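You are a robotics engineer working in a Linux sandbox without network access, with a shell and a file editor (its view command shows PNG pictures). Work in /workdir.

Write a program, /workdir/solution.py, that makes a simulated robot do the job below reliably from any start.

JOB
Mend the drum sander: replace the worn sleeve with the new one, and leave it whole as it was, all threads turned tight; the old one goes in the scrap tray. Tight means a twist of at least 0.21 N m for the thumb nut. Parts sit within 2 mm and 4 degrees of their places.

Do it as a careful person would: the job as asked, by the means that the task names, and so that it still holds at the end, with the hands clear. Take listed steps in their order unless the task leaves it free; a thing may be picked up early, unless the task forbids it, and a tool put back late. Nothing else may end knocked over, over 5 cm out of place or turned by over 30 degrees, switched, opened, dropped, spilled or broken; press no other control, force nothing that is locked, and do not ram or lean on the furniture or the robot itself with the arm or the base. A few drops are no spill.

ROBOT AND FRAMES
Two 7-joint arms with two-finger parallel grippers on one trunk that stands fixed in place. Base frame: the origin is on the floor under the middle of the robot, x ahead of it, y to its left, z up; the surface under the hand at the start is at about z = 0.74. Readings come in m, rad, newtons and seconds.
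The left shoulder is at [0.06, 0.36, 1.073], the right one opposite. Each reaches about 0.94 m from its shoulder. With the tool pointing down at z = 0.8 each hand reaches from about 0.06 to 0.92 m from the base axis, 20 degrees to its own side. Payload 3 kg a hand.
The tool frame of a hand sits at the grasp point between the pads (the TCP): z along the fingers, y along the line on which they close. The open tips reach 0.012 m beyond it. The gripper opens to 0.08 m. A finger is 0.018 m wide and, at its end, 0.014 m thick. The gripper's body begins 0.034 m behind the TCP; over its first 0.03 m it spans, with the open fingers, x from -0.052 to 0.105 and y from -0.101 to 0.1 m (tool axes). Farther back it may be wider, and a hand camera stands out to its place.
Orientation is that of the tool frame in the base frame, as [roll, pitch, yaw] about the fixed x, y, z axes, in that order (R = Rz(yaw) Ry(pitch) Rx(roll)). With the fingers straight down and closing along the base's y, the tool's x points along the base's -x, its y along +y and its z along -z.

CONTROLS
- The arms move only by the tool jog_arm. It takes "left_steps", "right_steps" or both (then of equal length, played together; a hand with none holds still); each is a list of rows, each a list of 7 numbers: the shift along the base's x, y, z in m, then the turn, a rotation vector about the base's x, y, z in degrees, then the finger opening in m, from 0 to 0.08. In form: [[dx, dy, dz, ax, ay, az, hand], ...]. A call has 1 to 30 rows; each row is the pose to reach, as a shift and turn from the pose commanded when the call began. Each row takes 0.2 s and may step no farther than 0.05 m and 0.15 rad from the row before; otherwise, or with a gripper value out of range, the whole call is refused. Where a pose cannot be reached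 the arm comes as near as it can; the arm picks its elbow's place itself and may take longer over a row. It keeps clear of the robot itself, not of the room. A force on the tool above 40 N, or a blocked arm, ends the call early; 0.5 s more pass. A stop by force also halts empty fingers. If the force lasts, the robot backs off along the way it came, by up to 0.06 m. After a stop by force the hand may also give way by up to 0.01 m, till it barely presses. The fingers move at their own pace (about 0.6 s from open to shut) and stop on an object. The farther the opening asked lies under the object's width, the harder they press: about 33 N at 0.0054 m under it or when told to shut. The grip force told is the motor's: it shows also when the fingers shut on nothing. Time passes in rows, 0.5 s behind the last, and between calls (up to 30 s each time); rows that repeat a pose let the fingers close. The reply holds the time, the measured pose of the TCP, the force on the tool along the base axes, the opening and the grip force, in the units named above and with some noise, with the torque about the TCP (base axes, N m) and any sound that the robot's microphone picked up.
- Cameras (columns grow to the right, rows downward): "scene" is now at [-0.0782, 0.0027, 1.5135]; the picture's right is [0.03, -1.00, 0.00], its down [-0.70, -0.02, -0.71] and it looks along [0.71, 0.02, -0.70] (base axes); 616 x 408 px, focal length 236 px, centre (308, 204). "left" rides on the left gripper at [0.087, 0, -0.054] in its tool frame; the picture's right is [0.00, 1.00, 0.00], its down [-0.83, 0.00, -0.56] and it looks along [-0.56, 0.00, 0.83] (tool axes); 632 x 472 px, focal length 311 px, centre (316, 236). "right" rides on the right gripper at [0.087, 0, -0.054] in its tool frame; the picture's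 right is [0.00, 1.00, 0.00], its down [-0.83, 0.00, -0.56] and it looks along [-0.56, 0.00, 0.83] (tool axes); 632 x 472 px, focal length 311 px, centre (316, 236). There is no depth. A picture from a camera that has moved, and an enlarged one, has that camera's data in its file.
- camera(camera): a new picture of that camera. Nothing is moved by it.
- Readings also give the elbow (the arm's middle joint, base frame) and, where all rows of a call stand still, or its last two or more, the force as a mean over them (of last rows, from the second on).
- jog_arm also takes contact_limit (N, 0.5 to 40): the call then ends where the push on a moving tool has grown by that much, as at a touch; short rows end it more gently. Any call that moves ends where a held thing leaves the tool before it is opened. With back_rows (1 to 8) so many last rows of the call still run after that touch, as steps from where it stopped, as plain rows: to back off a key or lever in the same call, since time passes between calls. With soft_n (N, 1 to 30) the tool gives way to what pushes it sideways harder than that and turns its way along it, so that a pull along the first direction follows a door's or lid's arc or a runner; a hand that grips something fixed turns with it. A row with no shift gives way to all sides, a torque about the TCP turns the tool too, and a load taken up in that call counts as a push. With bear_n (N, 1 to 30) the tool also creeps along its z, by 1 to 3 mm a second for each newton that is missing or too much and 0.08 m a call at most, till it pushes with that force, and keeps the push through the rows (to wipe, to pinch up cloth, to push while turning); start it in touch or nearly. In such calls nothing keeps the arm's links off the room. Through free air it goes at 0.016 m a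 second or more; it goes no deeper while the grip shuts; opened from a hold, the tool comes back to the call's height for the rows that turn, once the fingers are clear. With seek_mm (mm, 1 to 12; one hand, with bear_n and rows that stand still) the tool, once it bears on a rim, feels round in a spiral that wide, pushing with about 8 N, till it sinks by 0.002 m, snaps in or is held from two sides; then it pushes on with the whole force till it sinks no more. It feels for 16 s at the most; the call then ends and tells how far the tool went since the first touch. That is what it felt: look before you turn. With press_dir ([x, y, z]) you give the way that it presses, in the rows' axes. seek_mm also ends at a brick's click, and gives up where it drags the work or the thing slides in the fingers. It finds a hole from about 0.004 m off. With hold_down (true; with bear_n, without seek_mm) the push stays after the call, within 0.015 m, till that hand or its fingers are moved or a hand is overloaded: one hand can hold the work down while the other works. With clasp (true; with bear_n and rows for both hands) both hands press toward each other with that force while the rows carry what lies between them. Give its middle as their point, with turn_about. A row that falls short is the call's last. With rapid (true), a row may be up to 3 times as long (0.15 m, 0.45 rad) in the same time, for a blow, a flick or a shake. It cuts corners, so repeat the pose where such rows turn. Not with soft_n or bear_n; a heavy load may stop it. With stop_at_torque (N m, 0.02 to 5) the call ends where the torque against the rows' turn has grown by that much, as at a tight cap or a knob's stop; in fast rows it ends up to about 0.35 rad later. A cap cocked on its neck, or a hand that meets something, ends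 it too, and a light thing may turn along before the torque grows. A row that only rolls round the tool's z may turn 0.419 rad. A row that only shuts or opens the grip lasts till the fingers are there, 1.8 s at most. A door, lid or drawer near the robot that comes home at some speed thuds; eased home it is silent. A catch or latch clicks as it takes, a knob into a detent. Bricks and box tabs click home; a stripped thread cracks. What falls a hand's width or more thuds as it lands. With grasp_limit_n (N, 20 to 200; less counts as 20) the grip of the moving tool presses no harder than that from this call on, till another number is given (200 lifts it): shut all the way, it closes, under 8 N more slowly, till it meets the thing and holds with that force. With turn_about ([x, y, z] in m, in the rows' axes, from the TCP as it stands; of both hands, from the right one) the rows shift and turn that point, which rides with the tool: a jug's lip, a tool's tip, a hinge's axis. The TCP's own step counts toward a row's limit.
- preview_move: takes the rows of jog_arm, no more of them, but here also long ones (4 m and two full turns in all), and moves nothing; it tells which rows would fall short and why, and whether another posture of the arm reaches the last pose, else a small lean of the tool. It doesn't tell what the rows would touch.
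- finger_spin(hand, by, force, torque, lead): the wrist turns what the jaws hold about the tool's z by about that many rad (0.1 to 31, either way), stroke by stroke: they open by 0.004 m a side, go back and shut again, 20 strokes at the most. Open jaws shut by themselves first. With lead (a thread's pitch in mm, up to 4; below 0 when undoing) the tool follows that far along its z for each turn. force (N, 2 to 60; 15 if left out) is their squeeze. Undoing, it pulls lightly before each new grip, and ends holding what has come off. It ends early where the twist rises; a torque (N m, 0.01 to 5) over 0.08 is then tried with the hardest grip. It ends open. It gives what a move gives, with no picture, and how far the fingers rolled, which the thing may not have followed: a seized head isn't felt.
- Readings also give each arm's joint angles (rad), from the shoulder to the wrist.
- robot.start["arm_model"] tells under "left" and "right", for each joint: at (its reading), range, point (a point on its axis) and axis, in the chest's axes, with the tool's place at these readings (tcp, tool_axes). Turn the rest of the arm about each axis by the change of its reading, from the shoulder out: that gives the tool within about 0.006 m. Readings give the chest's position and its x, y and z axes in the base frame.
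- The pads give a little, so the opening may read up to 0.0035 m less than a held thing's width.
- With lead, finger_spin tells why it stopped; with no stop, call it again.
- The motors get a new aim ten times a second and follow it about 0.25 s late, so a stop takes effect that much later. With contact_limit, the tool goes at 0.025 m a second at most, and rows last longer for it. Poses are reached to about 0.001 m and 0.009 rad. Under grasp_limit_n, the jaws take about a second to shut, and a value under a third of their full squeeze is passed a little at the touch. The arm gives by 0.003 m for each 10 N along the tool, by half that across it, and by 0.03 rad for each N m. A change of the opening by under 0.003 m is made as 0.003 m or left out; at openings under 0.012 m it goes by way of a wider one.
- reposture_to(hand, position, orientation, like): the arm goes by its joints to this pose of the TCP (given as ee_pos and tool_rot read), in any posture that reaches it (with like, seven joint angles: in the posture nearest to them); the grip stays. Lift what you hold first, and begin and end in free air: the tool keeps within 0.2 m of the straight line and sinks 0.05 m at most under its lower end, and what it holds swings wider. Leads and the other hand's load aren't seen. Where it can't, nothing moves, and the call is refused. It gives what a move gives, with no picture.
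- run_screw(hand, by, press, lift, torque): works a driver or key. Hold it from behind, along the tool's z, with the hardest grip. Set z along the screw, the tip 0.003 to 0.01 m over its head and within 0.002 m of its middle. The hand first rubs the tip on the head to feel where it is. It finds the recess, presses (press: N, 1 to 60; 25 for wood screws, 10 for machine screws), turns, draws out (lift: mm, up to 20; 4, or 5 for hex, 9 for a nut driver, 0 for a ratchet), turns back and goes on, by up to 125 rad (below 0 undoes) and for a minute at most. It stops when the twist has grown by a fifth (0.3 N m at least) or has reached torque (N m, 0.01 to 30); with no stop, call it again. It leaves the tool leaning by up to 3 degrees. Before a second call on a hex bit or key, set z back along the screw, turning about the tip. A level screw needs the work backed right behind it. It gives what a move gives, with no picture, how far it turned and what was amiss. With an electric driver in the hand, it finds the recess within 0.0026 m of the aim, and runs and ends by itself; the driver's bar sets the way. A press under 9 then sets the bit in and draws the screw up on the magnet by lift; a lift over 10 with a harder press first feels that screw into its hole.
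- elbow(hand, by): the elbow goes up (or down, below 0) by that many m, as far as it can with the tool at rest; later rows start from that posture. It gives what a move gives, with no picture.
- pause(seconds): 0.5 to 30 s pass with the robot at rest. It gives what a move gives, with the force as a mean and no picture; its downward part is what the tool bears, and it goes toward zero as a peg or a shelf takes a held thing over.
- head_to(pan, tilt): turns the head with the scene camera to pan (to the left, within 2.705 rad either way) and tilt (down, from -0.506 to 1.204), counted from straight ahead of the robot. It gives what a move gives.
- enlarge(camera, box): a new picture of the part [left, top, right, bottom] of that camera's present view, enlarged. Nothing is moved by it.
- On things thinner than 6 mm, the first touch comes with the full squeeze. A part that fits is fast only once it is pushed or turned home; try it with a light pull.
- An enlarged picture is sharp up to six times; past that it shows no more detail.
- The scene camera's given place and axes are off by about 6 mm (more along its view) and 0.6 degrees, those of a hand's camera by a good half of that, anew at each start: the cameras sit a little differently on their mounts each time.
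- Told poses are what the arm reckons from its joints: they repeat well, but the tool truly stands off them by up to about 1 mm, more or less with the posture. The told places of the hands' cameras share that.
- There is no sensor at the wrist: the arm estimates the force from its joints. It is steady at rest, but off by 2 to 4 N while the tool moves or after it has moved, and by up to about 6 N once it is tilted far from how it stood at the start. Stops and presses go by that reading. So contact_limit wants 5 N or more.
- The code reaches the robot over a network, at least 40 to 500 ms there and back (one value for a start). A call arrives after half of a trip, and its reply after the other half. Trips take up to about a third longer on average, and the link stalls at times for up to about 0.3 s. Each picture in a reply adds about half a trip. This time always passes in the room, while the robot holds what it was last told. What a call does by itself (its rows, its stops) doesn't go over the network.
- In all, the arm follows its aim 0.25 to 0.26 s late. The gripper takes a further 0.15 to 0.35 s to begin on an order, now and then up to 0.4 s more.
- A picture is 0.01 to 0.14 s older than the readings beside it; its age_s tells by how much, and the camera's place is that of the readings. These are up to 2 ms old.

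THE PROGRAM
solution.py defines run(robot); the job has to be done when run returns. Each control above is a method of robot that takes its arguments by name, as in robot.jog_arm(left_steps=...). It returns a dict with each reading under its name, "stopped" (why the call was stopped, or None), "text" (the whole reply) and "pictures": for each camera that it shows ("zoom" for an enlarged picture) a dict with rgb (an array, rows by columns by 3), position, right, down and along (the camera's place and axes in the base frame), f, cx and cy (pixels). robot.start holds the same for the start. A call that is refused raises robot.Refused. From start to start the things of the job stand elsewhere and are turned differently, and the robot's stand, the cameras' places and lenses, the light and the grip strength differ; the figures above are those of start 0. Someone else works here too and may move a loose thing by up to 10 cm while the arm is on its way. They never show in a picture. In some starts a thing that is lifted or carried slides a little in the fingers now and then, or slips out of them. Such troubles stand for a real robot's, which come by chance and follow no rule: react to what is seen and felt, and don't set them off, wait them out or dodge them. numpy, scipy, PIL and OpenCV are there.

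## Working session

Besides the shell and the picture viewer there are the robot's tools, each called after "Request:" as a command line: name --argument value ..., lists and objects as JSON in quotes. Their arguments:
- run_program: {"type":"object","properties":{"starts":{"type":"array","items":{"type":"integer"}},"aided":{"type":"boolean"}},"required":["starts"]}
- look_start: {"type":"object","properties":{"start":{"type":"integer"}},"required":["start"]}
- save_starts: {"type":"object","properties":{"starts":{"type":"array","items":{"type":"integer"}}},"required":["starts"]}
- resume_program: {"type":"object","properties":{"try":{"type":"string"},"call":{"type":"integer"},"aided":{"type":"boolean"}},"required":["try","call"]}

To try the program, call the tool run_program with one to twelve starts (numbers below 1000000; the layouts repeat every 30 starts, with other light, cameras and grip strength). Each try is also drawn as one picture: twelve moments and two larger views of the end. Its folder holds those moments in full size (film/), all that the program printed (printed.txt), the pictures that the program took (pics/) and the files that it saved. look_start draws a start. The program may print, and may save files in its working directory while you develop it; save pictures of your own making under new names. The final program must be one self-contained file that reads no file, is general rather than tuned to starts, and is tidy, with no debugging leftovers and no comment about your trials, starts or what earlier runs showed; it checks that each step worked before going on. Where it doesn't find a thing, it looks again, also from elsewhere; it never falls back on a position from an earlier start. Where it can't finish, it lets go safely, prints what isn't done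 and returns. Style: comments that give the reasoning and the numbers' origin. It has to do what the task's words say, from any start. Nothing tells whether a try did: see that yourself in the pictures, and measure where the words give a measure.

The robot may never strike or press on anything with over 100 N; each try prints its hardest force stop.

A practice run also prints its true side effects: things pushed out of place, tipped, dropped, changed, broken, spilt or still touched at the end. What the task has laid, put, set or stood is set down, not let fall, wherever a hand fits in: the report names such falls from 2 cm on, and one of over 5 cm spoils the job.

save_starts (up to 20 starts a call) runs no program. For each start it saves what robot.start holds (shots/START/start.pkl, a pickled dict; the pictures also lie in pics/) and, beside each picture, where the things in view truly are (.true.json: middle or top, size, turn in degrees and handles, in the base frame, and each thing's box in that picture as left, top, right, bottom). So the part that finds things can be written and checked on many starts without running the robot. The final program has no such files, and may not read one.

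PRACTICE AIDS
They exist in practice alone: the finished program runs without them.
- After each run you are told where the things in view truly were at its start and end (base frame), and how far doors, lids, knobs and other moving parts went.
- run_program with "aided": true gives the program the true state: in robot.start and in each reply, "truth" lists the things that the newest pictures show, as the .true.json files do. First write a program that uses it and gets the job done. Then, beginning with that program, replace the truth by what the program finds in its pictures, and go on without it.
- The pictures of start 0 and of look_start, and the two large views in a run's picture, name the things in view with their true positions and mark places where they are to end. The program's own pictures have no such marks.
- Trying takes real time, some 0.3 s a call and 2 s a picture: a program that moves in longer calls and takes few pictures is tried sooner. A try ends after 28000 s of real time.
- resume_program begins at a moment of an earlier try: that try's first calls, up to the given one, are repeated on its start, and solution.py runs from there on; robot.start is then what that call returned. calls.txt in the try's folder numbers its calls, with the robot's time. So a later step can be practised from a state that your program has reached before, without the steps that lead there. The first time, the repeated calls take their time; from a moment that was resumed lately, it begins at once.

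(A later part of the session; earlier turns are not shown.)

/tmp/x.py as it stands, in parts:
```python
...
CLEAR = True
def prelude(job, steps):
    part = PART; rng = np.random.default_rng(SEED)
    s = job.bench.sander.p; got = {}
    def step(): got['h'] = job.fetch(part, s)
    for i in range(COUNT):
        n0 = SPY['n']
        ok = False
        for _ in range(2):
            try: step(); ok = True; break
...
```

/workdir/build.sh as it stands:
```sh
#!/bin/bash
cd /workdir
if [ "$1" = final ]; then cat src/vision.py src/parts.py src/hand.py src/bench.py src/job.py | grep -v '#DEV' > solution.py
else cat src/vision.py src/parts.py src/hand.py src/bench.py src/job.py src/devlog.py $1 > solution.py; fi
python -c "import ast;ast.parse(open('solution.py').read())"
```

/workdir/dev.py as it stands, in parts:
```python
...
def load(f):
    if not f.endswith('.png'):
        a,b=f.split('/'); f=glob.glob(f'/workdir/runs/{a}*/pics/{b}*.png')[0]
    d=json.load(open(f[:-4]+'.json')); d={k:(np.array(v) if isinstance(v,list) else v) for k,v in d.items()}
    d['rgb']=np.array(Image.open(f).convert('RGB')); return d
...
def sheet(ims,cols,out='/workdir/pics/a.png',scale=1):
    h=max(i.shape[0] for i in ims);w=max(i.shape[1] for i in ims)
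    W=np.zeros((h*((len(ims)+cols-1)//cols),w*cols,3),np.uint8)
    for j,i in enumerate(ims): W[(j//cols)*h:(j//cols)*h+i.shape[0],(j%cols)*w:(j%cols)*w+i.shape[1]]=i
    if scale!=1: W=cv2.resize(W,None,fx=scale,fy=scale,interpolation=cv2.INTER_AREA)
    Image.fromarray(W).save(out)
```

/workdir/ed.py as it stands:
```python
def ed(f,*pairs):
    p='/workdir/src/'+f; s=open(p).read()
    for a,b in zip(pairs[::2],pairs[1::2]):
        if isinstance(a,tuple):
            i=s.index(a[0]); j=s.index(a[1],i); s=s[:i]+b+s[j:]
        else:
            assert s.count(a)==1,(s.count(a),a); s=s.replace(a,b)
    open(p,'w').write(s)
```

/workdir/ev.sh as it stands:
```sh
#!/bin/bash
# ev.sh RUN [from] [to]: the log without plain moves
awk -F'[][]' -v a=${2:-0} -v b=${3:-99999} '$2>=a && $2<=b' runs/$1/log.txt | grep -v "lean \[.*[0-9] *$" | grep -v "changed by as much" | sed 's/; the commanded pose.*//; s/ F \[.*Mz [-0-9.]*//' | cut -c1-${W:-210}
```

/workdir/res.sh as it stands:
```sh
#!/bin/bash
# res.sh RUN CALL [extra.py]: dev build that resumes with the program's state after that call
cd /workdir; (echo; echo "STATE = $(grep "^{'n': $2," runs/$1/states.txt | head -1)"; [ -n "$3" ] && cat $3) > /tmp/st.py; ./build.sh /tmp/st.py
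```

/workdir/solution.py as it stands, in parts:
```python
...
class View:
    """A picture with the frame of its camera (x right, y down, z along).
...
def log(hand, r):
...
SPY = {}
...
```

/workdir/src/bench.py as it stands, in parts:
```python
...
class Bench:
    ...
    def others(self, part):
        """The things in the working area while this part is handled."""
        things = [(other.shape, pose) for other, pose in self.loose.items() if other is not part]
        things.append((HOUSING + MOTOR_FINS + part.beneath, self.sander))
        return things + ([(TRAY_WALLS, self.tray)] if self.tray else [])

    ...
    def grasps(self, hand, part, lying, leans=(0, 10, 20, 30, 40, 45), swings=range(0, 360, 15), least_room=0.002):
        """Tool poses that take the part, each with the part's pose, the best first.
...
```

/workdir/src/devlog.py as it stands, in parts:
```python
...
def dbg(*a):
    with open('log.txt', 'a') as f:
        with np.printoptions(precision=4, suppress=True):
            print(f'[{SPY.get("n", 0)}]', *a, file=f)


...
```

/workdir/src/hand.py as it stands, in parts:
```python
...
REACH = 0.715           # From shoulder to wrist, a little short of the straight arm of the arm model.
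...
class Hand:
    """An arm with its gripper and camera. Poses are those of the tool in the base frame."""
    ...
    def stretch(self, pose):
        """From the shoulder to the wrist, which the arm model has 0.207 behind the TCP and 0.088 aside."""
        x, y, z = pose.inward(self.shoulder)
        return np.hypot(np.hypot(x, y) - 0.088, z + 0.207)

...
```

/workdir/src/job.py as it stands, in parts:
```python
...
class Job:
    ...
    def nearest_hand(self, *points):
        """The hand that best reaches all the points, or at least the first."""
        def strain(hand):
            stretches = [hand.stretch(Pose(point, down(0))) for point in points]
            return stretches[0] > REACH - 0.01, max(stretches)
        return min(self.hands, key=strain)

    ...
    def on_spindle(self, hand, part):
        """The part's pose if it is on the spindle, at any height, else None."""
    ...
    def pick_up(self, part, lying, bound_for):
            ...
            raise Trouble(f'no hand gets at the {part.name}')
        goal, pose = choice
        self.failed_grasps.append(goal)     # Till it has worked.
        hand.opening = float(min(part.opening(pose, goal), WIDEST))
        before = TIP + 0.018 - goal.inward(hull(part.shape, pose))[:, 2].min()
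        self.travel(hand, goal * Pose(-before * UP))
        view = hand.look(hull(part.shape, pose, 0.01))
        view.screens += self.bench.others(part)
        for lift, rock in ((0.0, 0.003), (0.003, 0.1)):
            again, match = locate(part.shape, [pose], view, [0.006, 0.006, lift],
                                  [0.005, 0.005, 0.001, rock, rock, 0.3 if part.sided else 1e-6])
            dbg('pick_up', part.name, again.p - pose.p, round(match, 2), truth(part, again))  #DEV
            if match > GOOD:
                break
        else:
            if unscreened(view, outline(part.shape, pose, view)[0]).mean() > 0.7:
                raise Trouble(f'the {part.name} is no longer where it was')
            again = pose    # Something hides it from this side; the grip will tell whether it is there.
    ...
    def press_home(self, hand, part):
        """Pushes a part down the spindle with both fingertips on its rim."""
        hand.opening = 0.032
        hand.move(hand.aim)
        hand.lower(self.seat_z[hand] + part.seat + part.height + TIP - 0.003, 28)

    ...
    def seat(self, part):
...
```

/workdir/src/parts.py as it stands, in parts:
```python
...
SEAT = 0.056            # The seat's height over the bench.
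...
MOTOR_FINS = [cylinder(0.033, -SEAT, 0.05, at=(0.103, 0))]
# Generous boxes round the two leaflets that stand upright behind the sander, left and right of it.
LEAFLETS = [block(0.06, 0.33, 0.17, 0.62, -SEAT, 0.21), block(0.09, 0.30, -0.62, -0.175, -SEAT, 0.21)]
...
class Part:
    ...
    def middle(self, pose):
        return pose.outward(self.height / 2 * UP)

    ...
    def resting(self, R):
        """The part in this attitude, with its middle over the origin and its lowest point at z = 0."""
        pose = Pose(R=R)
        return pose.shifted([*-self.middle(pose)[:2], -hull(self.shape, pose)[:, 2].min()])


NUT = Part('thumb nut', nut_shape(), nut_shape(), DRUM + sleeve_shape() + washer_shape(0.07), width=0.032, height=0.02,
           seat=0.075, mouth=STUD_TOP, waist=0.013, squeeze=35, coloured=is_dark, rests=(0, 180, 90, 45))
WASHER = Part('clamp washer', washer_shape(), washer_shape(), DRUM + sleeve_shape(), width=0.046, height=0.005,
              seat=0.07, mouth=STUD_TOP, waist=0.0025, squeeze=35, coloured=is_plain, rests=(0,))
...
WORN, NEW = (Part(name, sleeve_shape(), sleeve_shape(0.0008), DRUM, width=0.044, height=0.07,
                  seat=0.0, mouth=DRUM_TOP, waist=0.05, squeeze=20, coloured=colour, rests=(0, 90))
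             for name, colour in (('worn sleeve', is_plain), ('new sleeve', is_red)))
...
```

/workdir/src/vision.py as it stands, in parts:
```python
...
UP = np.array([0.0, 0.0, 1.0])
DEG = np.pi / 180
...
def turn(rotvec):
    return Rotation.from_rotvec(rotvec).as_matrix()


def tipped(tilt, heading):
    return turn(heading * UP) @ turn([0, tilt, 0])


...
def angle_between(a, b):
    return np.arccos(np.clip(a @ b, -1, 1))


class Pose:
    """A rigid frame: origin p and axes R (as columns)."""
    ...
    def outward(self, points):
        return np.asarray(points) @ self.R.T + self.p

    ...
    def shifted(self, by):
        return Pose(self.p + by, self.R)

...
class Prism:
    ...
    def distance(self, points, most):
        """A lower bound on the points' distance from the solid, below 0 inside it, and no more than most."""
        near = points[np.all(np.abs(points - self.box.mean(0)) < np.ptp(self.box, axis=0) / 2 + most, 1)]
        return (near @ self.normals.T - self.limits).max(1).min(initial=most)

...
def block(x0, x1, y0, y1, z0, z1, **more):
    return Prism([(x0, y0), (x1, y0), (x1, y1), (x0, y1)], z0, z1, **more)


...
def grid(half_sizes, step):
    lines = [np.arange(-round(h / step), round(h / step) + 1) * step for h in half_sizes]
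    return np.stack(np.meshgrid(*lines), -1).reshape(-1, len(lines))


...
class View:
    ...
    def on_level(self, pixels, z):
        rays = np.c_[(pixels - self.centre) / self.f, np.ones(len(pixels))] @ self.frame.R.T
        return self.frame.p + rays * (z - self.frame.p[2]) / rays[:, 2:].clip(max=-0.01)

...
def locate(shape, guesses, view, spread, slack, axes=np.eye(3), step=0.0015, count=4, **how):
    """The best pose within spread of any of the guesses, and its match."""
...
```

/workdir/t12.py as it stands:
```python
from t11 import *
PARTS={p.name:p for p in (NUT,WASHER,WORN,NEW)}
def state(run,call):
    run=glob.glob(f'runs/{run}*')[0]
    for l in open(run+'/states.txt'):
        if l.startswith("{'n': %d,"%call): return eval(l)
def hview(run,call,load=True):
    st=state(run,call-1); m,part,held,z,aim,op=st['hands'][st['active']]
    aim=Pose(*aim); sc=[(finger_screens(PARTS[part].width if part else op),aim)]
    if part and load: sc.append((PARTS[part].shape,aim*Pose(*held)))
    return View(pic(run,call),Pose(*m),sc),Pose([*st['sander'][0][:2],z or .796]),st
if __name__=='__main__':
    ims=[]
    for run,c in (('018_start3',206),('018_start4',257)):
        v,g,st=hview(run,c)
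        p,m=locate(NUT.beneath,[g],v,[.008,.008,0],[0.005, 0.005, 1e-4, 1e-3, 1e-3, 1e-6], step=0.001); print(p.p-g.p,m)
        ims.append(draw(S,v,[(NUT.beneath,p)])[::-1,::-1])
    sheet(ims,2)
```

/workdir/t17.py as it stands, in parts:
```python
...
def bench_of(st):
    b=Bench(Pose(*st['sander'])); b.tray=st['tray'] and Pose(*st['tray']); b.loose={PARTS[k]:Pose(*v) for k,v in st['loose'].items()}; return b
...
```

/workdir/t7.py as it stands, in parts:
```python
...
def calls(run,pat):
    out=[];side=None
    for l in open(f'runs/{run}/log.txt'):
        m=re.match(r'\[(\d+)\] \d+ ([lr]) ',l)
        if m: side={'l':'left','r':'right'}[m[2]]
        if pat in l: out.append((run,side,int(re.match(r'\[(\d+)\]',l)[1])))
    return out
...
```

```bash
cd /workdir && grep -E "RESULT|DROP|TROUBLE" runs/040_start122/log.txt | cut -c1-170
```

```text
[360] RESULT True 15
[366] DROP [-0.06  -0.171] at [-0.027 -0.075  0.092] -> [-0.041 -0.147 -0.054] 0
[382] RESULT True 16
[388] DROP [-0.03  -0.177] at [-0.019 -0.111  0.025] -> [-0.016 -0.119 -0.054] 0
[406] TROUBLE stopped in row 8 (right hand): the held thing left the tool; the commanded pose is now the measured one
[424] RESULT True 36
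[430] DROP [-0.031 -0.177] at [-0.015 -0.088  0.064] -> [-0.018 -0.084 -0.002] 0
[446] RESULT True 16
[452] DROP [-0.06 -0.17] at [-0.045 -0.127  0.04 ] -> [-0.044 -0.126 -0.054] 0
[487] RESULT True 35
[494] DROP [-0.06 -0.17] at [-0.019 -0.053  0.115] -> [-0.003 -0.065 -0.002] 0
[530] RESULT True 36
[536] DROP [-0.03  -0.176] at [-0.025 -0.149  0.007] -> [-0.025 -0.148 -0.054] 0
[553] RESULT True 17
[559] DROP [-0.03  -0.175] at [-0.019 -0.11   0.038] -> [-0.028 -0.139 -0.054] 180
[572] TROUBLE stopped in row 3 (right hand): the held thing left the tool; the commanded pose is now the measured one
[612] RESULT True 53
[618] DROP [-0.03  -0.175] at [-0.015 -0.088  0.057] -> [-0.016 -0.091 -0.002] 180
[636] RESULT True 18
[642] DROP [-0.06 -0.17] at [-0.026 -0.074  0.104] -> [-0.024 -0.072 -0.002] 180
[657] RESULT True 15
[663] DROP [-0.06  -0.171] at [-0.023 -0.065  0.096] -> [-0.028 -0.076 -0.002] 180
[678] RESULT True 15
[685] DROP [-0.06 -0.17] at [-0.012 -0.034  0.117] -> [-0.017 -0.042  0.001] 174
[694] TROUBLE the clamp washer is no longer where it was
[735] RESULT True 50
[742] DROP [-0.03  -0.175] at [-0.005 -0.027  0.116] -> [-0.01  -0.05  -0.002] 0
```

```bash
cd /workdir && W=220 ./ev.sh 040_start122 685 735 | grep -E "truth|TROUBLE|stopped" | sed 's/), (.*\] truth/ truth/' | cut -c1-170; echo; W=220 ./ev.sh 040_start122 452 487 | grep -E "truth|TROUBLE|stopped" | sed 's/), (.*\] truth/ truth/' | cut -c1-170; python - <<'E'
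from t17 import *
ims=[]
for n in (694,):
    try:
        v,g,st=hview('040_start122',n); ims.append(v.rgb.astype(np.uint8))
    except Exception as e: print(n,e)
sheet(ims,1)
E
```

```text
[686] search clamp washer [([0.687, 0.003, 0.795], 0, 0.89 truth [0.683, 0.003, 0.797] tilt 174 err [ 4.4  0.4 -2.1]
[688] search clamp washer [([0.684, 0.003, 0.795], 0, 0.54 truth [0.683, 0.003, 0.797] tilt 174 err [ 1.  -0.4 -2.1]
[690] search clamp washer [([0.684, 0.001, 0.795], 0, 0.8 truth [0.683, 0.003, 0.797] tilt 174 err [ 1.  -1.5 -2.1]
[694] pick_up clamp washer [-0.0001  0.0014 -0.    ] 0.23 truth [0.683, 0.003, 0.797] tilt 174 err [ 0.9 -0.1 -2.1]
[694] pick_up clamp washer [ 0.0033  0.0066 -0.0013] 0.38 truth [0.683, 0.003, 0.797] tilt 174 err [ 4.3  5.1 -3.4]
[694] TROUBLE the clamp washer is no longer where it was
[697] search clamp washer [([0.684, 0.002, 0.795], 0, 0.64 truth [0.683, 0.003, 0.797] tilt 174 err [ 1.  -0.6 -2.2]
[698] search clamp washer [([0.687, 0.003, 0.795], 0, 0.89 truth [0.683, 0.003, 0.797] tilt 174 err [ 4.4  0.4 -2.1]
[700] search clamp washer [([0.683, 0.003, 0.797], 6, 0.84 truth [0.683, 0.003, 0.797] tilt 174 err [ 0.4 -0.3  0.4]
[705] pick_up clamp washer [-0.0001 -0.0003 -0.0002] 0.88 truth [0.683, 0.003, 0.797] tilt 174 err [ 0.3 -0.6  0.2]
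[713] see_load clamp washer [-0.0054 -0.0001  0.0129] [33.6524 -1.1114] 0.85 truth [0.68, -0.016, 0.822] tilt 175 err [-0.1 -0.3  0.3]
[716] see_load clamp washer [-0.0056  0.      0.0128] [33.4187 -1.1678] 0.84 truth [0.65, -0.125, 0.769] tilt 180 err [ 0.  -0.7  0.7]
[722] search clamp washer [([0.651, -0.125, 0.743], 0, 0.85 truth [0.65, -0.125, 0.744] tilt 180 err [ 0.7 -0.5 -0.7]
[727] pick_up clamp washer [-0.0005  0.0003 -0.0005] 0.86 truth [0.65, -0.125, 0.744] tilt 180 err [ 0.2 -0.1 -1.2]
[735] see_load clamp washer [-0.0005 -0.0001  0.0123] [-0.2155 -0.0709] 0.91 truth [0.65, -0.126, 0.768] tilt 180 err [0.2 0.8 0.1]

[453] search clamp washer [([0.658, -0.081, 0.743], 0, 0.83 truth [0.656, -0.081, 0.742] tilt 0 err [2.  0.3 0.9]
[455] search clamp washer [([0.656, -0.082, 0.743], 0, 0.82 truth [0.656, -0.081, 0.742] tilt 0 err [ 0.  -0.6  1.3]
[459] pick_up clamp washer [-0.      0.     -0.0003] 0.94 truth [0.656, -0.081, 0.742] tilt 0 err [-0.  -0.6  1. ]
[467] see_load clamp washer [-0.0029 -0.0001  0.0145] [19.4283 -0.4888] 0.91 truth [0.656, -0.089, 0.768] tilt 1 err [-0.3 -0.4  0.5]
[470] see_load clamp washer [-0.0027  0.0003  0.0149] [19.5758 -0.6646] 0.87 truth [0.63, -0.12, 0.768] tilt 0 err [ 0.4 -0.6  0.5]
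[476] search clamp washer [([0.631, -0.12, 0.743], 0, 0.84 truth [0.63, -0.12, 0.742] tilt 0 err [ 0.6 -0.5  1.3]
[480] pick_up clamp washer [-0.0001 -0.0002 -0.0003] 0.84 truth [0.63, -0.12, 0.742] tilt 0 err [ 0.5 -0.7  1. ]
[487] see_load clamp washer [-0.0002 -0.0002  0.0129] [-0.1829 -0.0893] 0.92 truth [0.631, -0.12, 0.768] tilt 0 err [-0.2 -0.4 -0. ]
```

View /workdir/pics/a.png

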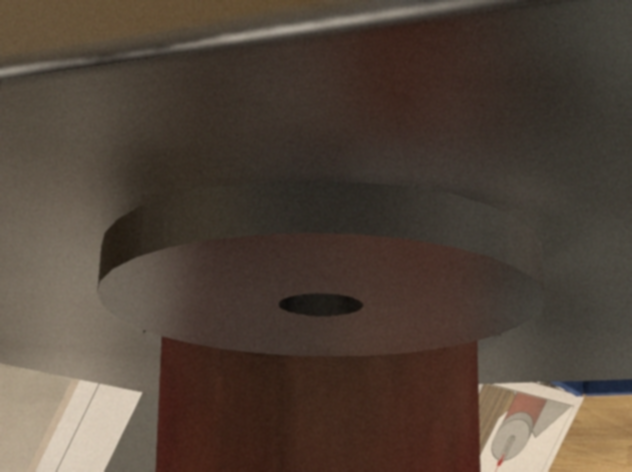

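```bash
cd /workdir && python - <<'E'
from ed import ed
ed('job.py',
'''        for lift, rock in ((0.0, 0.003), (0.003, 0.1)):
            again, match = locate(part.shape, [pose], view,''',
'''        rocked = [pose * Pose(R=turn(tilt)) for tilt in grid([4 * DEG, 4 * DEG, 0], 4 * DEG)]
        for guesses, lift, rock in (([pose], 0.0, 0.003), (rocked, 0.003, 0.1)):
            again, match = locate(part.shape, guesses, view,''')
E
./build.sh; python - <<'E'
from t17 import *
for run,n,p in (('040_start122',694,[.684,.001,.7922]),('039_start122',440,[.695,-.001,.7922])):
    v,g,st=hview(run,n); b=bench_of(st); v.screens+=b.others(WASHER); pose=Pose(p)
    rocked = [pose * Pose(R=turn(tilt)) for tilt in grid([4 * DEG, 4 * DEG, 0], 4 * DEG)]
    a,m=locate(WASHER.shape,rocked,v,[.006,.006,.003],[.005,.005,.001,.1,.1,1e-6]); print(WASHER.middle(a),angle_between(a.R[:,2],UP)/DEG,m)
E
N=130; (echo "PART=NEW; SEED=3; COUNT=8"; cat x_drop.py) > /tmp/x.py; ./res.sh 037_start122 $N /tmp/x.py
```

```text
[0.6836 0.0024 0.7969] 5.533301631368589 0.7943225502967834
[ 0.6941 -0.0012  0.7971] 5.511324784205227 0.8245857954025269
```

Request:
resume_program --try "runs/037_start122" --call 130 --aided true

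```text
start 122: the program ran to its end; ended at 870 s after 260 calls; force stops 0; side effects: none; picture: runs/041_start122/film.png
truly, at the start (base frame, m): new sleeve middle [0.569, -0.201, 0.775], turned -37.0 degrees; clamp washer middle [0.7, 0.045, 0.868], turned -90.0 degrees; thumb nut middle [0.7, 0.045, 0.881], turned -90.0 degrees; worn sleeve middle [0.7, 0.045, 0.831], turned -90.0 degrees; scrap tray top [0.67, 0.315, 0.744], turned -90.0 degrees; scrap tray middle [0.67, 0.315, 0.755], turned -90.0 degrees; drum sander middle [0.727, 0.045, 0.813], turned -90.0 degrees
truly, at the end (base frame, m): 
truly, parts that move: white mailer tuck flap turns from 90 (shut) to 0 (open) degrees: -0 at the start, -0 to -0 on the way, -0 at the end; white mailer lid turns from 90 (shut) to 0 (open) degrees: -0 at the start, -0 to -0 on the way, -0 at the end; white mailer left lid wing turns from 90 (shut) to 0 (open) degrees: 0 at the start, 0 to 0 on the way, 0 at the end; white mailer right lid wing turns from 90 (shut) to 0 (open) degrees: 0 at the start, 0 to 0 on the way, 0 at the end; white mailer back wall turns from 90 (shut) to 0 (open) degrees: -0 at the start, -0 to -0 on the way, -0 at the end; white mailer left back ear turns from 90 (shut) to 0 (open) degrees: 0 at the start, 0 to 0 on the way, 0 at the end; white mailer right back ear turns from 90 (shut) to 0 (open) degrees: 0 at the start, 0 to 0 on the way, 0 at the end
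Done: the new sleeve is on, the thumb nut is tight, and the worn sleeve is in the scrap tray.
```

```bash
cd /workdir && grep -E "RESULT|DROP|TROUBLE" runs/041_start122/log.txt | cut -c1-170
```

```text
[151] RESULT True 14
[158] DROP [-0.03 -0.16] at [-0.01  -0.053  0.163] -> [-0.01  -0.05   0.031] 0
[168] TROUBLE the fingers met something on the way to the new sleeve
[203] RESULT True 45
[210] DROP [-0.03 -0.16] at [-0.025 -0.134  0.076] -> [-0.025 -0.141 -0.021] 0
[224] RESULT True 14
[231] DROP [-0.03 -0.16] at [-0.016 -0.086  0.075] -> [-0.016 -0.141 -0.034] 90
[296] RESULT True 65
[303] DROP [-0.03 -0.16] at [-0.014 -0.075  0.097] -> [-0.015 -0.077  0.031] 180
[317] RESULT True 14
[324] DROP [-0.03 -0.16] at [-0.014 -0.075  0.097] -> [-0.013 -0.073  0.031] 180
[339] RESULT True 15
[346] DROP [-0.03 -0.16] at [-0.014 -0.075  0.088] -> [-0.018 -0.085  0.031] 180
[360] RESULT True 14
[368] DROP [-0.029 -0.16 ] at [-0.012 -0.064  0.15 ] -> [-0.011 -0.062  0.031] 180
[383] RESULT True 15
[390] DROP [-0.03 -0.16] at [-0.005 -0.026  0.171] -> [-0.014 -0.075  0.07 ] 180
```

```bash
cd /workdir && awk -F'[][]' '$2>=159 && $2<=184' runs/041_start122/log.txt | sed 's/), (.*\] truth/ truth/; s/Mz [-0-9.]*//; s/; the commanded.*//' | cut -c1-200; tail -8 runs/041_start122/log.txt | cut -c1-200; python -c "
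from PIL import Image
im=Image.open('/workdir/runs/041_start122/film.png'); print(im.size); w,h=im.size; im.crop((0,int(h*0.58),w,h)).resize((1200,int(1200*h*0.42/w))).save('/workdir/pics/a.png')"
```

```text
[159] search new sleeve [([0.692, -0.005, 0.827], 0, 0.93 truth [0.69, -0.005, 0.827] tilt 0 err [2.3 0.3 0.4]
[160] 482 r follow<move<travel [0.4504, -0.42, 1.0795] lean [ 0.  -0.2] yaw 0 F [-0.8, 1.6, -1.3]  gap 0.0581 0.0 
[161] 487 l follow<move<travel [0.6925, -0.0048, 0.9671] lean [0.1 0.1] yaw -45 F [0.7, -2.3, 0.4]  gap 0.0574 0.0 
[162] search new sleeve [([0.69, -0.005, 0.827], 0, 0.99 truth [0.69, -0.005, 0.827] tilt 0 err [ 0.3 -0.   0.5]
[164] 493 l follow<move<travel [0.6946, 0.0037, 0.9672] lean [-8.9  4.3] yaw 65 F [0.3, -1.3, 1.5]  gap 0.0574 0.0 
[165] 496 l follow<move<travel [0.6941, 0.0039, 0.8948] lean [-8.9  4.3] yaw 65 F [0.2, -1.8, 1.0]  gap 0.0574 0.1 
[166] pick_up new sleeve [-0.     -0.0002  0.0003] 0.99 truth [0.69, -0.005, 0.827] tilt 0 err [ 0.3 -0.2  0.8]
[167] 497 l follow<move<pick_up [0.6941, 0.002, 0.8873] lean [-8.9  4.4] yaw 65 F [0.1, -0.3, -0.7]  gap 0.0574 0.1 
[168] 500 l feel<grip<pick_up [0.6913, -0.0045, 0.8501] lean [-8.7  4.3] yaw 65 F [0.1, -2.2, 1.5]  gap 0.0574 0.0 ["stopped in row 11 (left hand): the force on the tool changed by as much as was aske
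[168] TROUBLE the fingers met something on the way to the new sleeve
[169] 502 l follow<move<rise [0.6909, -0.0038, 0.967] lean [-8.9  4.4] yaw 65 F [0.3, -1.4, 0.5]  gap 0.0574 0.0 
[170] search new sleeve [([0.693, -0.005, 0.827], 0, 0.88 truth [0.69, -0.005, 0.827] tilt 0 err [2.7 0.2 0.4]
[171] 507 l follow<move<travel [0.6923, -0.0043, 0.9675] lean [-0.1  0.4] yaw -45 F [-1.0, -1.4, 0.4]  gap 0.0574 0.0 
[172] search new sleeve [([0.691, -0.005, 0.828], 0, 0.99 truth [0.69, -0.005, 0.827] tilt 0 err [ 0.6 -0.1  0.6]
[174] 511 l follow<move<travel [0.6943, -0.0229, 0.967] lean [19.6  4.4] yaw -77 F [1.3, -2.3, 0.9]  gap 0.0574 0.1 
[175] 514 l follow<move<travel [0.6945, -0.023, 0.896] lean [19.6  4.5] yaw -77 F [0.1, -3.1, 0.0]  gap 0.0574 0.1 
[176] pick_up new sleeve [-0.0003 -0.0001 -0.    ] 0.99 truth [0.69, -0.005, 0.827] tilt 0 err [ 0.3 -0.3  0.6]
[177] 515 l follow<move<pick_up [0.6933, -0.0208, 0.8877] lean [19.6  4.5] yaw -77 F [-0.3, -2.7, 0.0]  gap 0.0574 0.1 
[178] 518 l feel<grip<pick_up [0.6904, -0.0065, 0.8478] lean [19.6  4.5] yaw -77 F [0.5, -1.2, 0.3]  gap 0.0574 0.1 
[179] 518 l settle<grip<pick_up [0.6905, -0.0063, 0.8459] lean [19.6  4.5] yaw -77 F [0.5, -1.2, -0.1]  gap 0.0574 0.0 
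[180] 520 l shut<grip<pick_up [0.6906, -0.0062, 0.8464] lean [19.6  4.6] yaw -77 F [1.0, -1.8, -0.1]  gap 0.0433 18.5 
[181] 522 l follow<move<pick_up [0.6919, -0.0156, 0.8705] lean [19.7  4.6] yaw -77 F [0.2, -1.7, 0.6]  gap 0.0433 18.6 
[182] see_load new sleeve [-0.0177 -0.0007  0.0496] [19.9278  0.7227] 0.97 truth [0.691, -0.015, 0.852] tilt 1 err [ 0.4 -0.1  0.8]
[184] 528 l follow<travel<set_down [0.6646, -0.1102, 0.8189] lean [ 17.4 -11. ] yaw -120 F [-1.0, -2.6, 0.5]  gap 0.0433 18.8 
[382] 851 l follow<move<pick_up [0.6901, -0.0175, 0.8712] lean [ 0.3 -0.2] yaw -61 F [0.5, -1.4, 0.5] Mz -0.04 gap 0.0426 18.6 
[383] see_load new sleeve [-0.0001 -0.0004  0.0535] [0.1588 0.4559] 0.96 truth [0.69, -0.017, 0.852] tilt 180 err [ 0.1 -0.5  0.7]
[383] RESULT True 15
[385] 857 l follow<travel<prelude [0.6703, -0.115, 0.8198] lean [ 0.5 -0.3] yaw -45 F [1.2, -2.0, 0.3] Mz -0.11 gap 0.0426 18.1 
[386] 858 l follow<move<travel [0.6703, -0.1159, 0.8187] lean [ 0.5 -0.3] yaw -45 F [1.0, -1.7, 0.0] Mz -0.03 gap 0.0426 18.1 
[387] 862 l follow<prelude<resumed [0.6864, -0.0301, 0.8846] lean [ 0.1 -0.1] yaw -45 F [0.2, -1.7, -0.3] Mz -0.02 gap 0.0426 18.2 
[388] 865 l prelude<resumed<run [0.6969, 0.0255, 0.9675] lean [ 2.7 -0.6] yaw -45 F [1.1, -2.6, -0.2] Mz -0.02 gap 0.0581 0.1 ['heard: thud']
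[390] DROP [-0.03 -0.16] at [-0.005 -0.026  0.171] -> [-0.014 -0.075  0.07 ] 180
(1280, 1000)
```

View /workdir/pics/a.png

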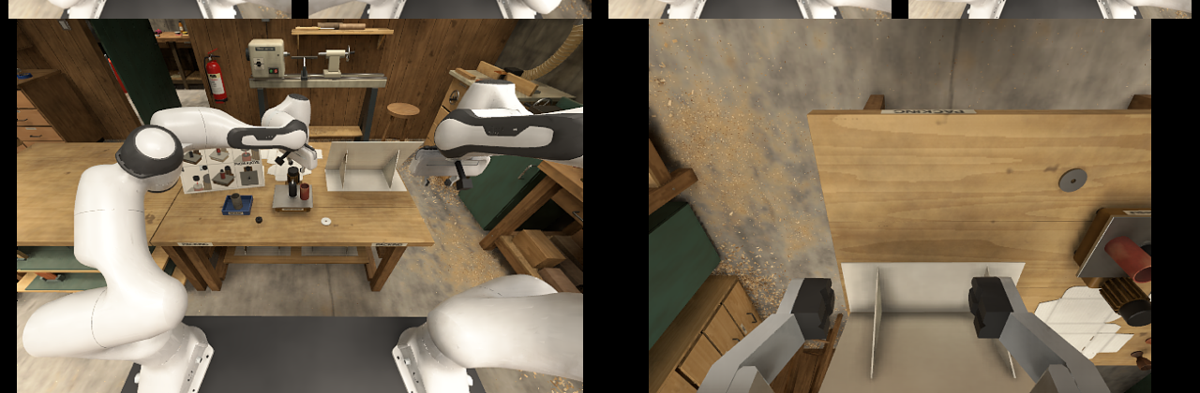

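```bash
cd /workdir && tail -4 runs/041_start122/calls.txt; python - <<'E'
import glob
from PIL import Image
fs=sorted(glob.glob('/workdir/runs/041_start122/pics/*.png'))[-2:]; print(fs)
im=Image.new('RGB',(900,330))
for i,f in enumerate(fs): im.paste(Image.open(f).resize((450,330)),(450*i,0))
im.save('/workdir/pics/a.png')
E
```

```text
387 861.9 s jog_arm
388 865.1 s jog_arm
389 869.6 s pause
390 869.6 s enlarge
['/workdir/runs/041_start122/pics/418_zoom.png', '/workdir/runs/041_start122/pics/425_zoom.png']
```

View /workdir/pics/a.png

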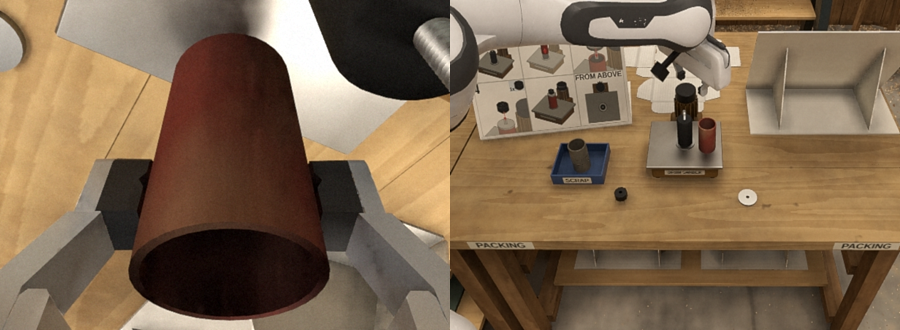

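```bash
cd /workdir && (echo "PART=NUT; SEED=21; COUNT=12"; sed 's/^def prelude/def drops/' x_drop.py; cat <<'E'
def prelude(job, steps):
    hand = job.nearest_hand(job.bench.sander.p)
    for part in (NEW, WASHER):
        if part is WASHER: job.seat(WASHER)
        job.on_spindle(hand, part); job.press_home(hand, part); dbg('RESULT press', job.on_spindle(hand, part).p)
    return drops(job, steps)
E
) > /tmp/x.py; grep STEP runs/037_start126/log.txt | tr '\n' ' '; N=$(grep "STEP put on the washer" runs/037_start126/log.txt | sed 's/\[\([0-9]*\)\].*/\1/'); ./res.sh 037_start126 $N /tmp/x.py; echo $N
```

```text
[3] STEP find the sander [41] STEP take off the thumb nut [79] STEP take off the washer [105] STEP put the worn sleeve in the scrap tray [133] STEP put on the new sleeve [158] STEP put on the washer [185] STEP screw the thumb nut tight [236] STEP take the hands clear 158
```

Request:
resume_program --try "runs/037_start126" --call 158 --aided true

```text
start 126: the program ran to its end; ended at 823 s after 103 calls; force stops 0; side effects: none; picture: runs/042_start126/film.png
truly, at the start (base frame, m): new sleeve middle [0.488, -0.221, 0.775], turned -91.0 degrees; clamp washer middle [0.65, -0.055, 0.868], turned -90.0 degrees; thumb nut middle [0.65, -0.055, 0.881], turned -90.0 degrees; worn sleeve middle [0.65, -0.055, 0.831], turned -90.0 degrees; scrap tray top [0.62, 0.215, 0.744], turned -90.0 degrees; scrap tray middle [0.62, 0.215, 0.755], turned -90.0 degrees; sander leaflet middle [0.831, 0.339, 0.873], turned -89.0 degrees; drum sander middle [0.677, -0.055, 0.813], turned -90.0 degrees; mailer leaflet middle [0.833, -0.445, 0.873], turned 90.0 degrees
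truly, at the end (base frame, m): new sleeve middle [0.65, -0.055, 0.831], turned -99.0 degrees; clamp washer middle [0.65, -0.055, 0.868], turned -98.0 degrees; thumb nut middle [0.773, -0.196, 0.755], turned -13.0 degrees; worn sleeve middle [0.621, 0.215, 0.779], turned -60.0 degrees; scrap tray top [0.62, 0.215, 0.744], turned -90.0 degrees; scrap tray middle [0.62, 0.215, 0.755], turned -90.0 degrees
truly, parts that move: white mailer tuck flap turns from 90 (shut) to 0 (open) degrees: -0 at the start, -0 to -0 on the way, -0 at the end; white mailer lid turns from 90 (shut) to 0 (open) degrees: -0 at the start, -0 to -0 on the way, -0 at the end; white mailer left lid wing turns from 90 (shut) to 0 (open) degrees: 0 at the start, 0 to 0 on the way, 0 at the end; white mailer right lid wing turns from 90 (shut) to 0 (open) degrees: 0 at the start, 0 to 0 on the way, 0 at the end; white mailer back wall turns from 90 (shut) to 0 (open) degrees: -0 at the start, -0 to -0 on the way, -0 at the end; white mailer left back ear turns from 90 (shut) to 0 (open) degrees: 0 at the start, 0 to 0 on the way, 0 at the end; white mailer right back ear turns from 90 (shut) to 0 (open) degrees: 0 at the start, 0 to 0 on the way, 0 at the end; white mailer left outer wall turns from 90 (shut) to 0 (open) degrees: 0 at the start, 0 to 0 on the way, 0 at the end
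Done: the new sleeve is on, the thumb nut is tight, and the worn sleeve is in the scrap tray.
```

```bash
cd /workdir && grep -E "RESULT|DROP|TROUBLE|press_home" runs/042_start126/log.txt | cut -c1-170
```

```text
[170] 584 r follow<move<press_home [0.6494, -0.0542, 0.9521] lean [0. 0.] yaw 45 F [-0.7, 0.0, -0.5] Mz 0.17 gap 0.0315 0.1 
[171] 591 r feel<lower<press_home [0.6496, -0.054, 0.8927] lean [0. 0.] yaw 45 F [-0.4, -0.2, -0.6] Mz 0.21 gap 0.0315 0.0 
[172] 594 r feel<lower<press_home [0.6496, -0.0537, 0.8772] lean [ 0.1 -0.1] yaw 45 F [-5.2, -0.1, 13.5] Mz 0.06 gap 0.0315 0.1 
[174] RESULT press [ 0.6494 -0.0544  0.7966]
[209] 670 r follow<move<press_home [0.6493, -0.0547, 0.9191] lean [0.1 0.1] yaw 45 F [-0.3, 1.1, -0.6] Mz -0.04 gap 0.0319 0.1 
[210] 675 r feel<lower<press_home [0.6496, -0.0542, 0.8828] lean [ 0.1 -0.1] yaw 45 F [-3.5, -1.7, 12.4] Mz 0.26 gap 0.0317 0.0 
[212] RESULT press [ 0.6498 -0.055   0.8664]
[226] RESULT True 14
[232] DROP [-0.07  -0.185] at [-0.041 -0.11   0.037] -> [ 0.123 -0.141 -0.041] 90
[253] TROUBLE no hand gets at the thumb nut
[261] TROUBLE no hand gets at the thumb nut
[261] RESULT False 29
```

```bash
cd /workdir && python - <<'E'
import json,glob,numpy as np
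for name in ('mailer leaflet','sander leaflet'):
    o=[]
    for f in sorted(glob.glob('/workdir/shots/*/pics/*.true.json')):
        d=json.load(open(f)); d=d if isinstance(d,list) else d.get('things',d); D={t['name']:t for t in d if 'centre' in t}
        if name in D and 'thumb nut' in D: o.append(np.r_[np.subtract(D[name]['centre'],D['thumb nut']['centre'])[:2],D[name]['size'],D[name]['yaw']])
    o=np.array(o); print(name,len(o),o.min(0).round(3),o.max(0).round(3))
E
./build.sh; cat > t19.py <<'E'
from t17 import *
import time
from multiprocessing import Pool
st=state('042_start126',240); b=bench_of(st); b.loose={}
def mk(side):
    h=Hand.__new__(Hand); h.side=side; h.inward=1 if side=='right' else -1; h.shoulder=np.array([0.06,-0.36*h.inward,1.073]); return h
H=[mk('right'),mk('left')]
def cell(a):
    x,y=a
    if abs(x)<0.085 and abs(y)<0.1: return '#'
    p=b.sander.outward([x,y,-SEAT])
    if min(l.distance(np.array([[x,y,0]]),.02) for l in LEAFLETS)<0: return 'L'
    pose=NUT.resting(tipped(TILT*DEG,1.6)).shifted(p)
    for h in H[::1 if y<0 else -1]:
        if [t for t,_ in b.grasps(h,NUT,pose) if h.stretch(t)<REACH]: return '.'
    return 'X'
TILT=int(sys.argv[1])
ys=[.22,.19,.17,.15,.13,.115,.102,.06,-.06,-.102,-.115,-.13,-.15,-.17,-.2,-.25,-.3]
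with Pool(2) as P:
    for x in (.18,.14,.11,.08,.05,.02,-.02,-.07,-.09,-.11):
        print(f'{x:6}',' '.join(P.map(cell,[(x,y) for y in ys])),flush=True)
E
time python t19.py 90
```

```text
mailer leaflet 24 [ 0.183 -0.39   0.42   0.193  0.265 90.   ] [ 0.183 -0.39   0.42   0.193  0.265 90.   ]
sander leaflet 42 [  0.147   0.381   0.42    0.193   0.265 -95.   ] [  0.215   0.4     0.42    0.193   0.265 -79.   ]
  0.18 L L X X X X X X X X X X X X L L L
  0.14 L L X X X X X X X X X X X X L L L
  0.11 L L X X X X X X X X X X X X L L L
  0.08 L L X X X X X # # X X X X X X X X
  0.05 X X X X X X X # # X . X X X . . .
  0.02 X X X X X X X # # X . . X X . . .
 -0.02 . X . . . . X # # . . . . . . . .
 -0.07 . . . . . . . # # . . . . . . . .
 -0.09 . . . . . . . . . . . . . . . . .
 -0.11 . . . . . . . . . . . . . . . . .
real	2m57.994s
user	5m42.253s
sys	0m0.246s
```

```bash
cd /workdir && for d in runs/*/; do if grep -q "^PART=NUT" $d/solution.py 2>/dev/null; then grep -h DROP $d/log.txt | sed 's/.*-> //' | tr -d '[]' | awk '{printf "(%d,%d,%d) ",$1*100,$2*100,$4}'; fi; done; echo; python - <<'E'
import glob,re
n=0;c={}
for f in sorted(glob.glob('/workdir/runs/*/log.txt')):
    L=open(f).read()
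    if 'STEP find the sander' not in L or int(f.split('/')[3][:3])<17: continue
    n+=1; step=''
    for l in L.split('\n'):
        if 'STEP' in l: step=l.split('STEP ')[1]
        if 'TROUBLE' in l and ('left the tool' in l or 'not in the fingers' in l): c.setdefault(step,[]).append(f.split('/')[3])
print(n,{k:len(v) for k,v in c.items()})
E
python - <<'E'
from t17 import *
import glob
R='042_start126'
ims=[]
for l in open(f'runs/{R}/calls.txt'):
    w=l.split()
    if w[0].isdigit() and int(w[0])>232 and w[3] in('enlarge','camera'): print(w[0],w[3],end='; ')
v=View(pic(R,232)); ims.append(v.rgb.astype(np.uint8))
ims.append(cv2.resize(cv2.imread(glob.glob('shots/0/pics/*right.png')[0])[...,::-1],ims[0].shape[1::-1]))
sheet(ims,2)
E
```

```text
(-2,-12,0) (-22,-26,180) (-3,-1,0) (-1,-6,0) (-20,-37,160) (0,-29,90) (-1,-6,0) (-3,-9,180) (-2,-11,0) (-1,-12,180) (-2,-9,90) (12,-14,90) 
42 {'screw the thumb nut tight': 5, 'put on the washer': 8, 'take off the thumb nut': 2, 'put the worn sleeve in the scrap tray': 2, 'take off the washer': 1}
233 enlarge; 236 enlarge; 239 enlarge; 242 enlarge; 243 enlarge; 248 enlarge; 250 enlarge; 258 enlarge; 
```

View /workdir/pics/a.png

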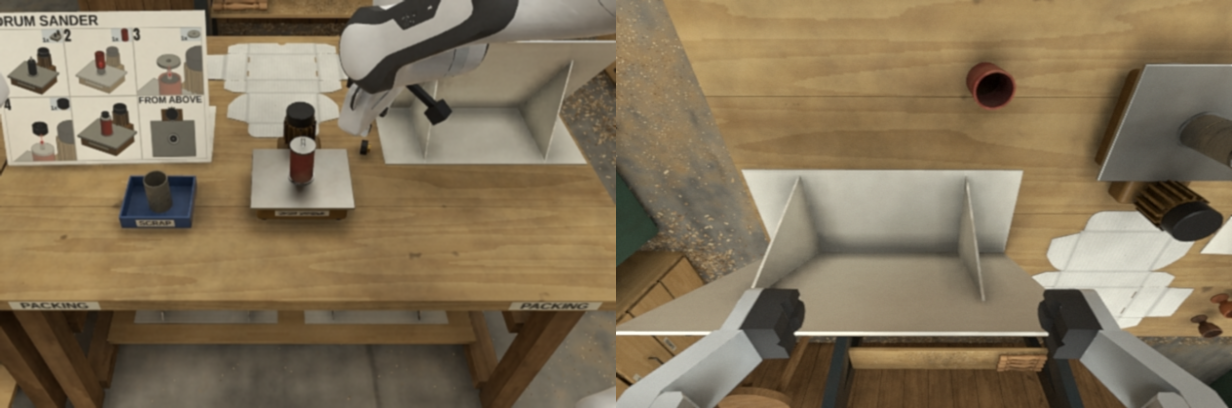

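```bash
cd /workdir && python - <<'E'
from t17 import *
v=View(load(glob.glob('shots/0/pics/*right.png')[0])); s=np.array([.65,-.005,.74])
def px(x,y): return np.array([[(x-616)*632/616,y*472/408]])
for n,(x,y,z) in dict(baseR=(743,170,0),baseL=(1022,171,0),footL=(1005,252,0),topL=(1120,331,.265),strutfootR=(800,177,0),strutfootL=(967,178,0),strutbackR=(822,252,0)).items():
    print(n,(v.on_level(px(x,y),.742+z)[0]-s).round(3))
for z in (.14,.16,.18,.2): print(z,(v.on_level(px(984,300),.742+z)[0]-s).round(3))
v=View(load(glob.glob('shots/0/pics/*left.png')[0])); cv2.imwrite('pics/a.png',cv2.resize(v.rgb[...,::-1],None,fx=.8,fy=.8))
E
```

```text
baseR [ 0.082 -0.6    0.002]
baseL [ 0.087 -0.182  0.002]
footL [ 0.276 -0.18   0.002]
topL [ 0.12  -0.166  0.267]
strutfootR [ 0.096 -0.518  0.002]
strutfootL [ 0.1   -0.264  0.002]
strutbackR [ 0.273 -0.518  0.002]
0.14 [ 0.244 -0.246  0.142]
0.16 [ 0.216 -0.252  0.162]
0.18 [ 0.189 -0.258  0.182]
0.2 [ 0.161 -0.264  0.202][ WARN:0@0.237] global loadsave.cpp:1063 imwrite_ Unsupported depth image for selected encoder is fallbacked to CV_8U.
```

```bash
cd /workdir && ls shots | wc -l; python - <<'E'
import json,glob,numpy as np
o={}
for f in sorted(glob.glob('/workdir/shots/*/pics/*.true.json')):
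    d=json.load(open(f)); d=d if isinstance(d,list) else d.get('things',d); o.setdefault(int(f.split('/')[3])%30,{}).update({t['name']:t for t in d if 'centre' in t})
r=[]
for k,D in o.items():
    if 'sander leaflet' not in D: continue
    L=D['sander leaflet']; c=np.subtract(L['centre'],D['worn sleeve']['centre'])[:2]; a=np.radians(L['yaw']+90); R=np.array([[np.cos(a),-np.sin(a)],[np.sin(a),np.cos(a)]])
    r.append(np.r_[c+R@[-.096,-.21],c+R@[-.096,.21],c+R@[.056,-.21]])
r=np.array(r); print(len(r),'foot right, foot left, top right',r.min(0).round(3),r.max(0).round(3))
from ed import ed
ed('parts.py',('# Generous boxes round the two leaflets','TRAY = '),'''# Boxes round the easels of the two leaflets behind the sander. The left one leans away from the robot;
# the right one leans toward it, on struts.
LEAFLETS = [block(0.06, 0.33, 0.17, 0.62, -SEAT, 0.07), block(0.12, 0.33, 0.17, 0.62, 0.07, 0.21),
            block(0.12, 0.30, -0.62, -0.175, -SEAT, 0.21), block(0.09, 0.12, -0.53, -0.255, -SEAT, 0.03)]
''')
E
./build.sh; sed -i 's/for x in (.18,.14,.11,.08,.05,.02,-.02,-.07,-.09,-.11)/for x in (.11,.08,.05,.02,-.02)/' t19.py; python t19.py 90
```

```text
30
14 foot right, foot left, top right [0.047 0.157 0.047 0.569 0.199 0.175] [0.135 0.192 0.138 0.612 0.286 0.19 ]
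  0.11 L L X X X X X X X . X X X X X X L
  0.08 L L X X X X X # # X . X X X X X X
  0.05 X X X X X X X # # X . X X X . . .
  0.02 X X X X X . X # # X . . . . . . .
 -0.02 . X . . . . . # # . . . . . . . .
```

```bash
cd /workdir && python - <<'E'
from ed import ed
ed('parts.py',('# Boxes round the easels','TRAY = '),'''# Boxes round the two leaflets that stand on easels behind the sander, left and right of it.
LEAFLETS = [block(0.06, 0.33, 0.17, 0.62, -SEAT, 0.21), block(0.09, 0.30, -0.62, -0.175, -SEAT, 0.21)]
''')
E
./build.sh final; awk 'length>120{print FILENAME": "FNR": "length": "$0}' solution.py; python -m pyflakes solution.py 2>&1 | head; python - <<'E'
import ast,re
s=open('/workdir/solution.py').read(); t=ast.parse(s)
names=[n.name for n in ast.walk(t) if isinstance(n,(ast.FunctionDef,ast.ClassDef))]+[n.id for n in ast.walk(t) if isinstance(n,ast.Name) and isinstance(n.ctx,ast.Store)]+[a.name for n in ast.walk(t) if isinstance(n,ast.ImportFrom) for a in n.names]+[a.arg for a in ast.walk(t) if isinstance(a,ast.arg)]
print([n for n in set(names) if len(re.findall(r'\b'+n+r'\b',s))<2])
for f in ast.walk(t):
    if isinstance(f,ast.FunctionDef):
        st={n.id for n in ast.walk(f) if isinstance(n,ast.Name) and isinstance(n.ctx,ast.Store)}|{a.arg for a in f.args.args}; ld={n.id for n in ast.walk(f) if isinstance(n,ast.Name) and isinstance(n.ctx,ast.Load)}
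        if st-ld-{'_','self'}: print(f.name,st-ld-{'_','self'})
print(len(s.split('\n')), re.findall(r'dbg|truth|SPY|open\(|start \d|trial',s))
E
```

```text
solution.py: 524: 128: WRIST_POINTS = on_boxes([((-0.06, 0.06), (-0.065, 0.065), (-0.3, -0.11)), ((0.03, 0.16), (-0.13, 0.13), (-0.3, -0.145))], 0.025)
solution.py: 853: 125:                 room = min(self.room(hand, tool * Pose(-back * UP), part, floor, min(opening, WIDEST)) for back in (0, 0.04))
solution.py: 1194: 121:         """Points where the part may lie: where it was last seen, what wider views suggest, and what the sander hides."""
solution.py: 1200: 121:         for side, (x, y) in product((-1, 1), ((-0.095, 0.045), (-0.05, 0.11), (0.03, 0.11), (0.1, 0.07), (0.045, 0.02))):
python3.13: No module named pyflakes
['__mul__']
1541 []
```

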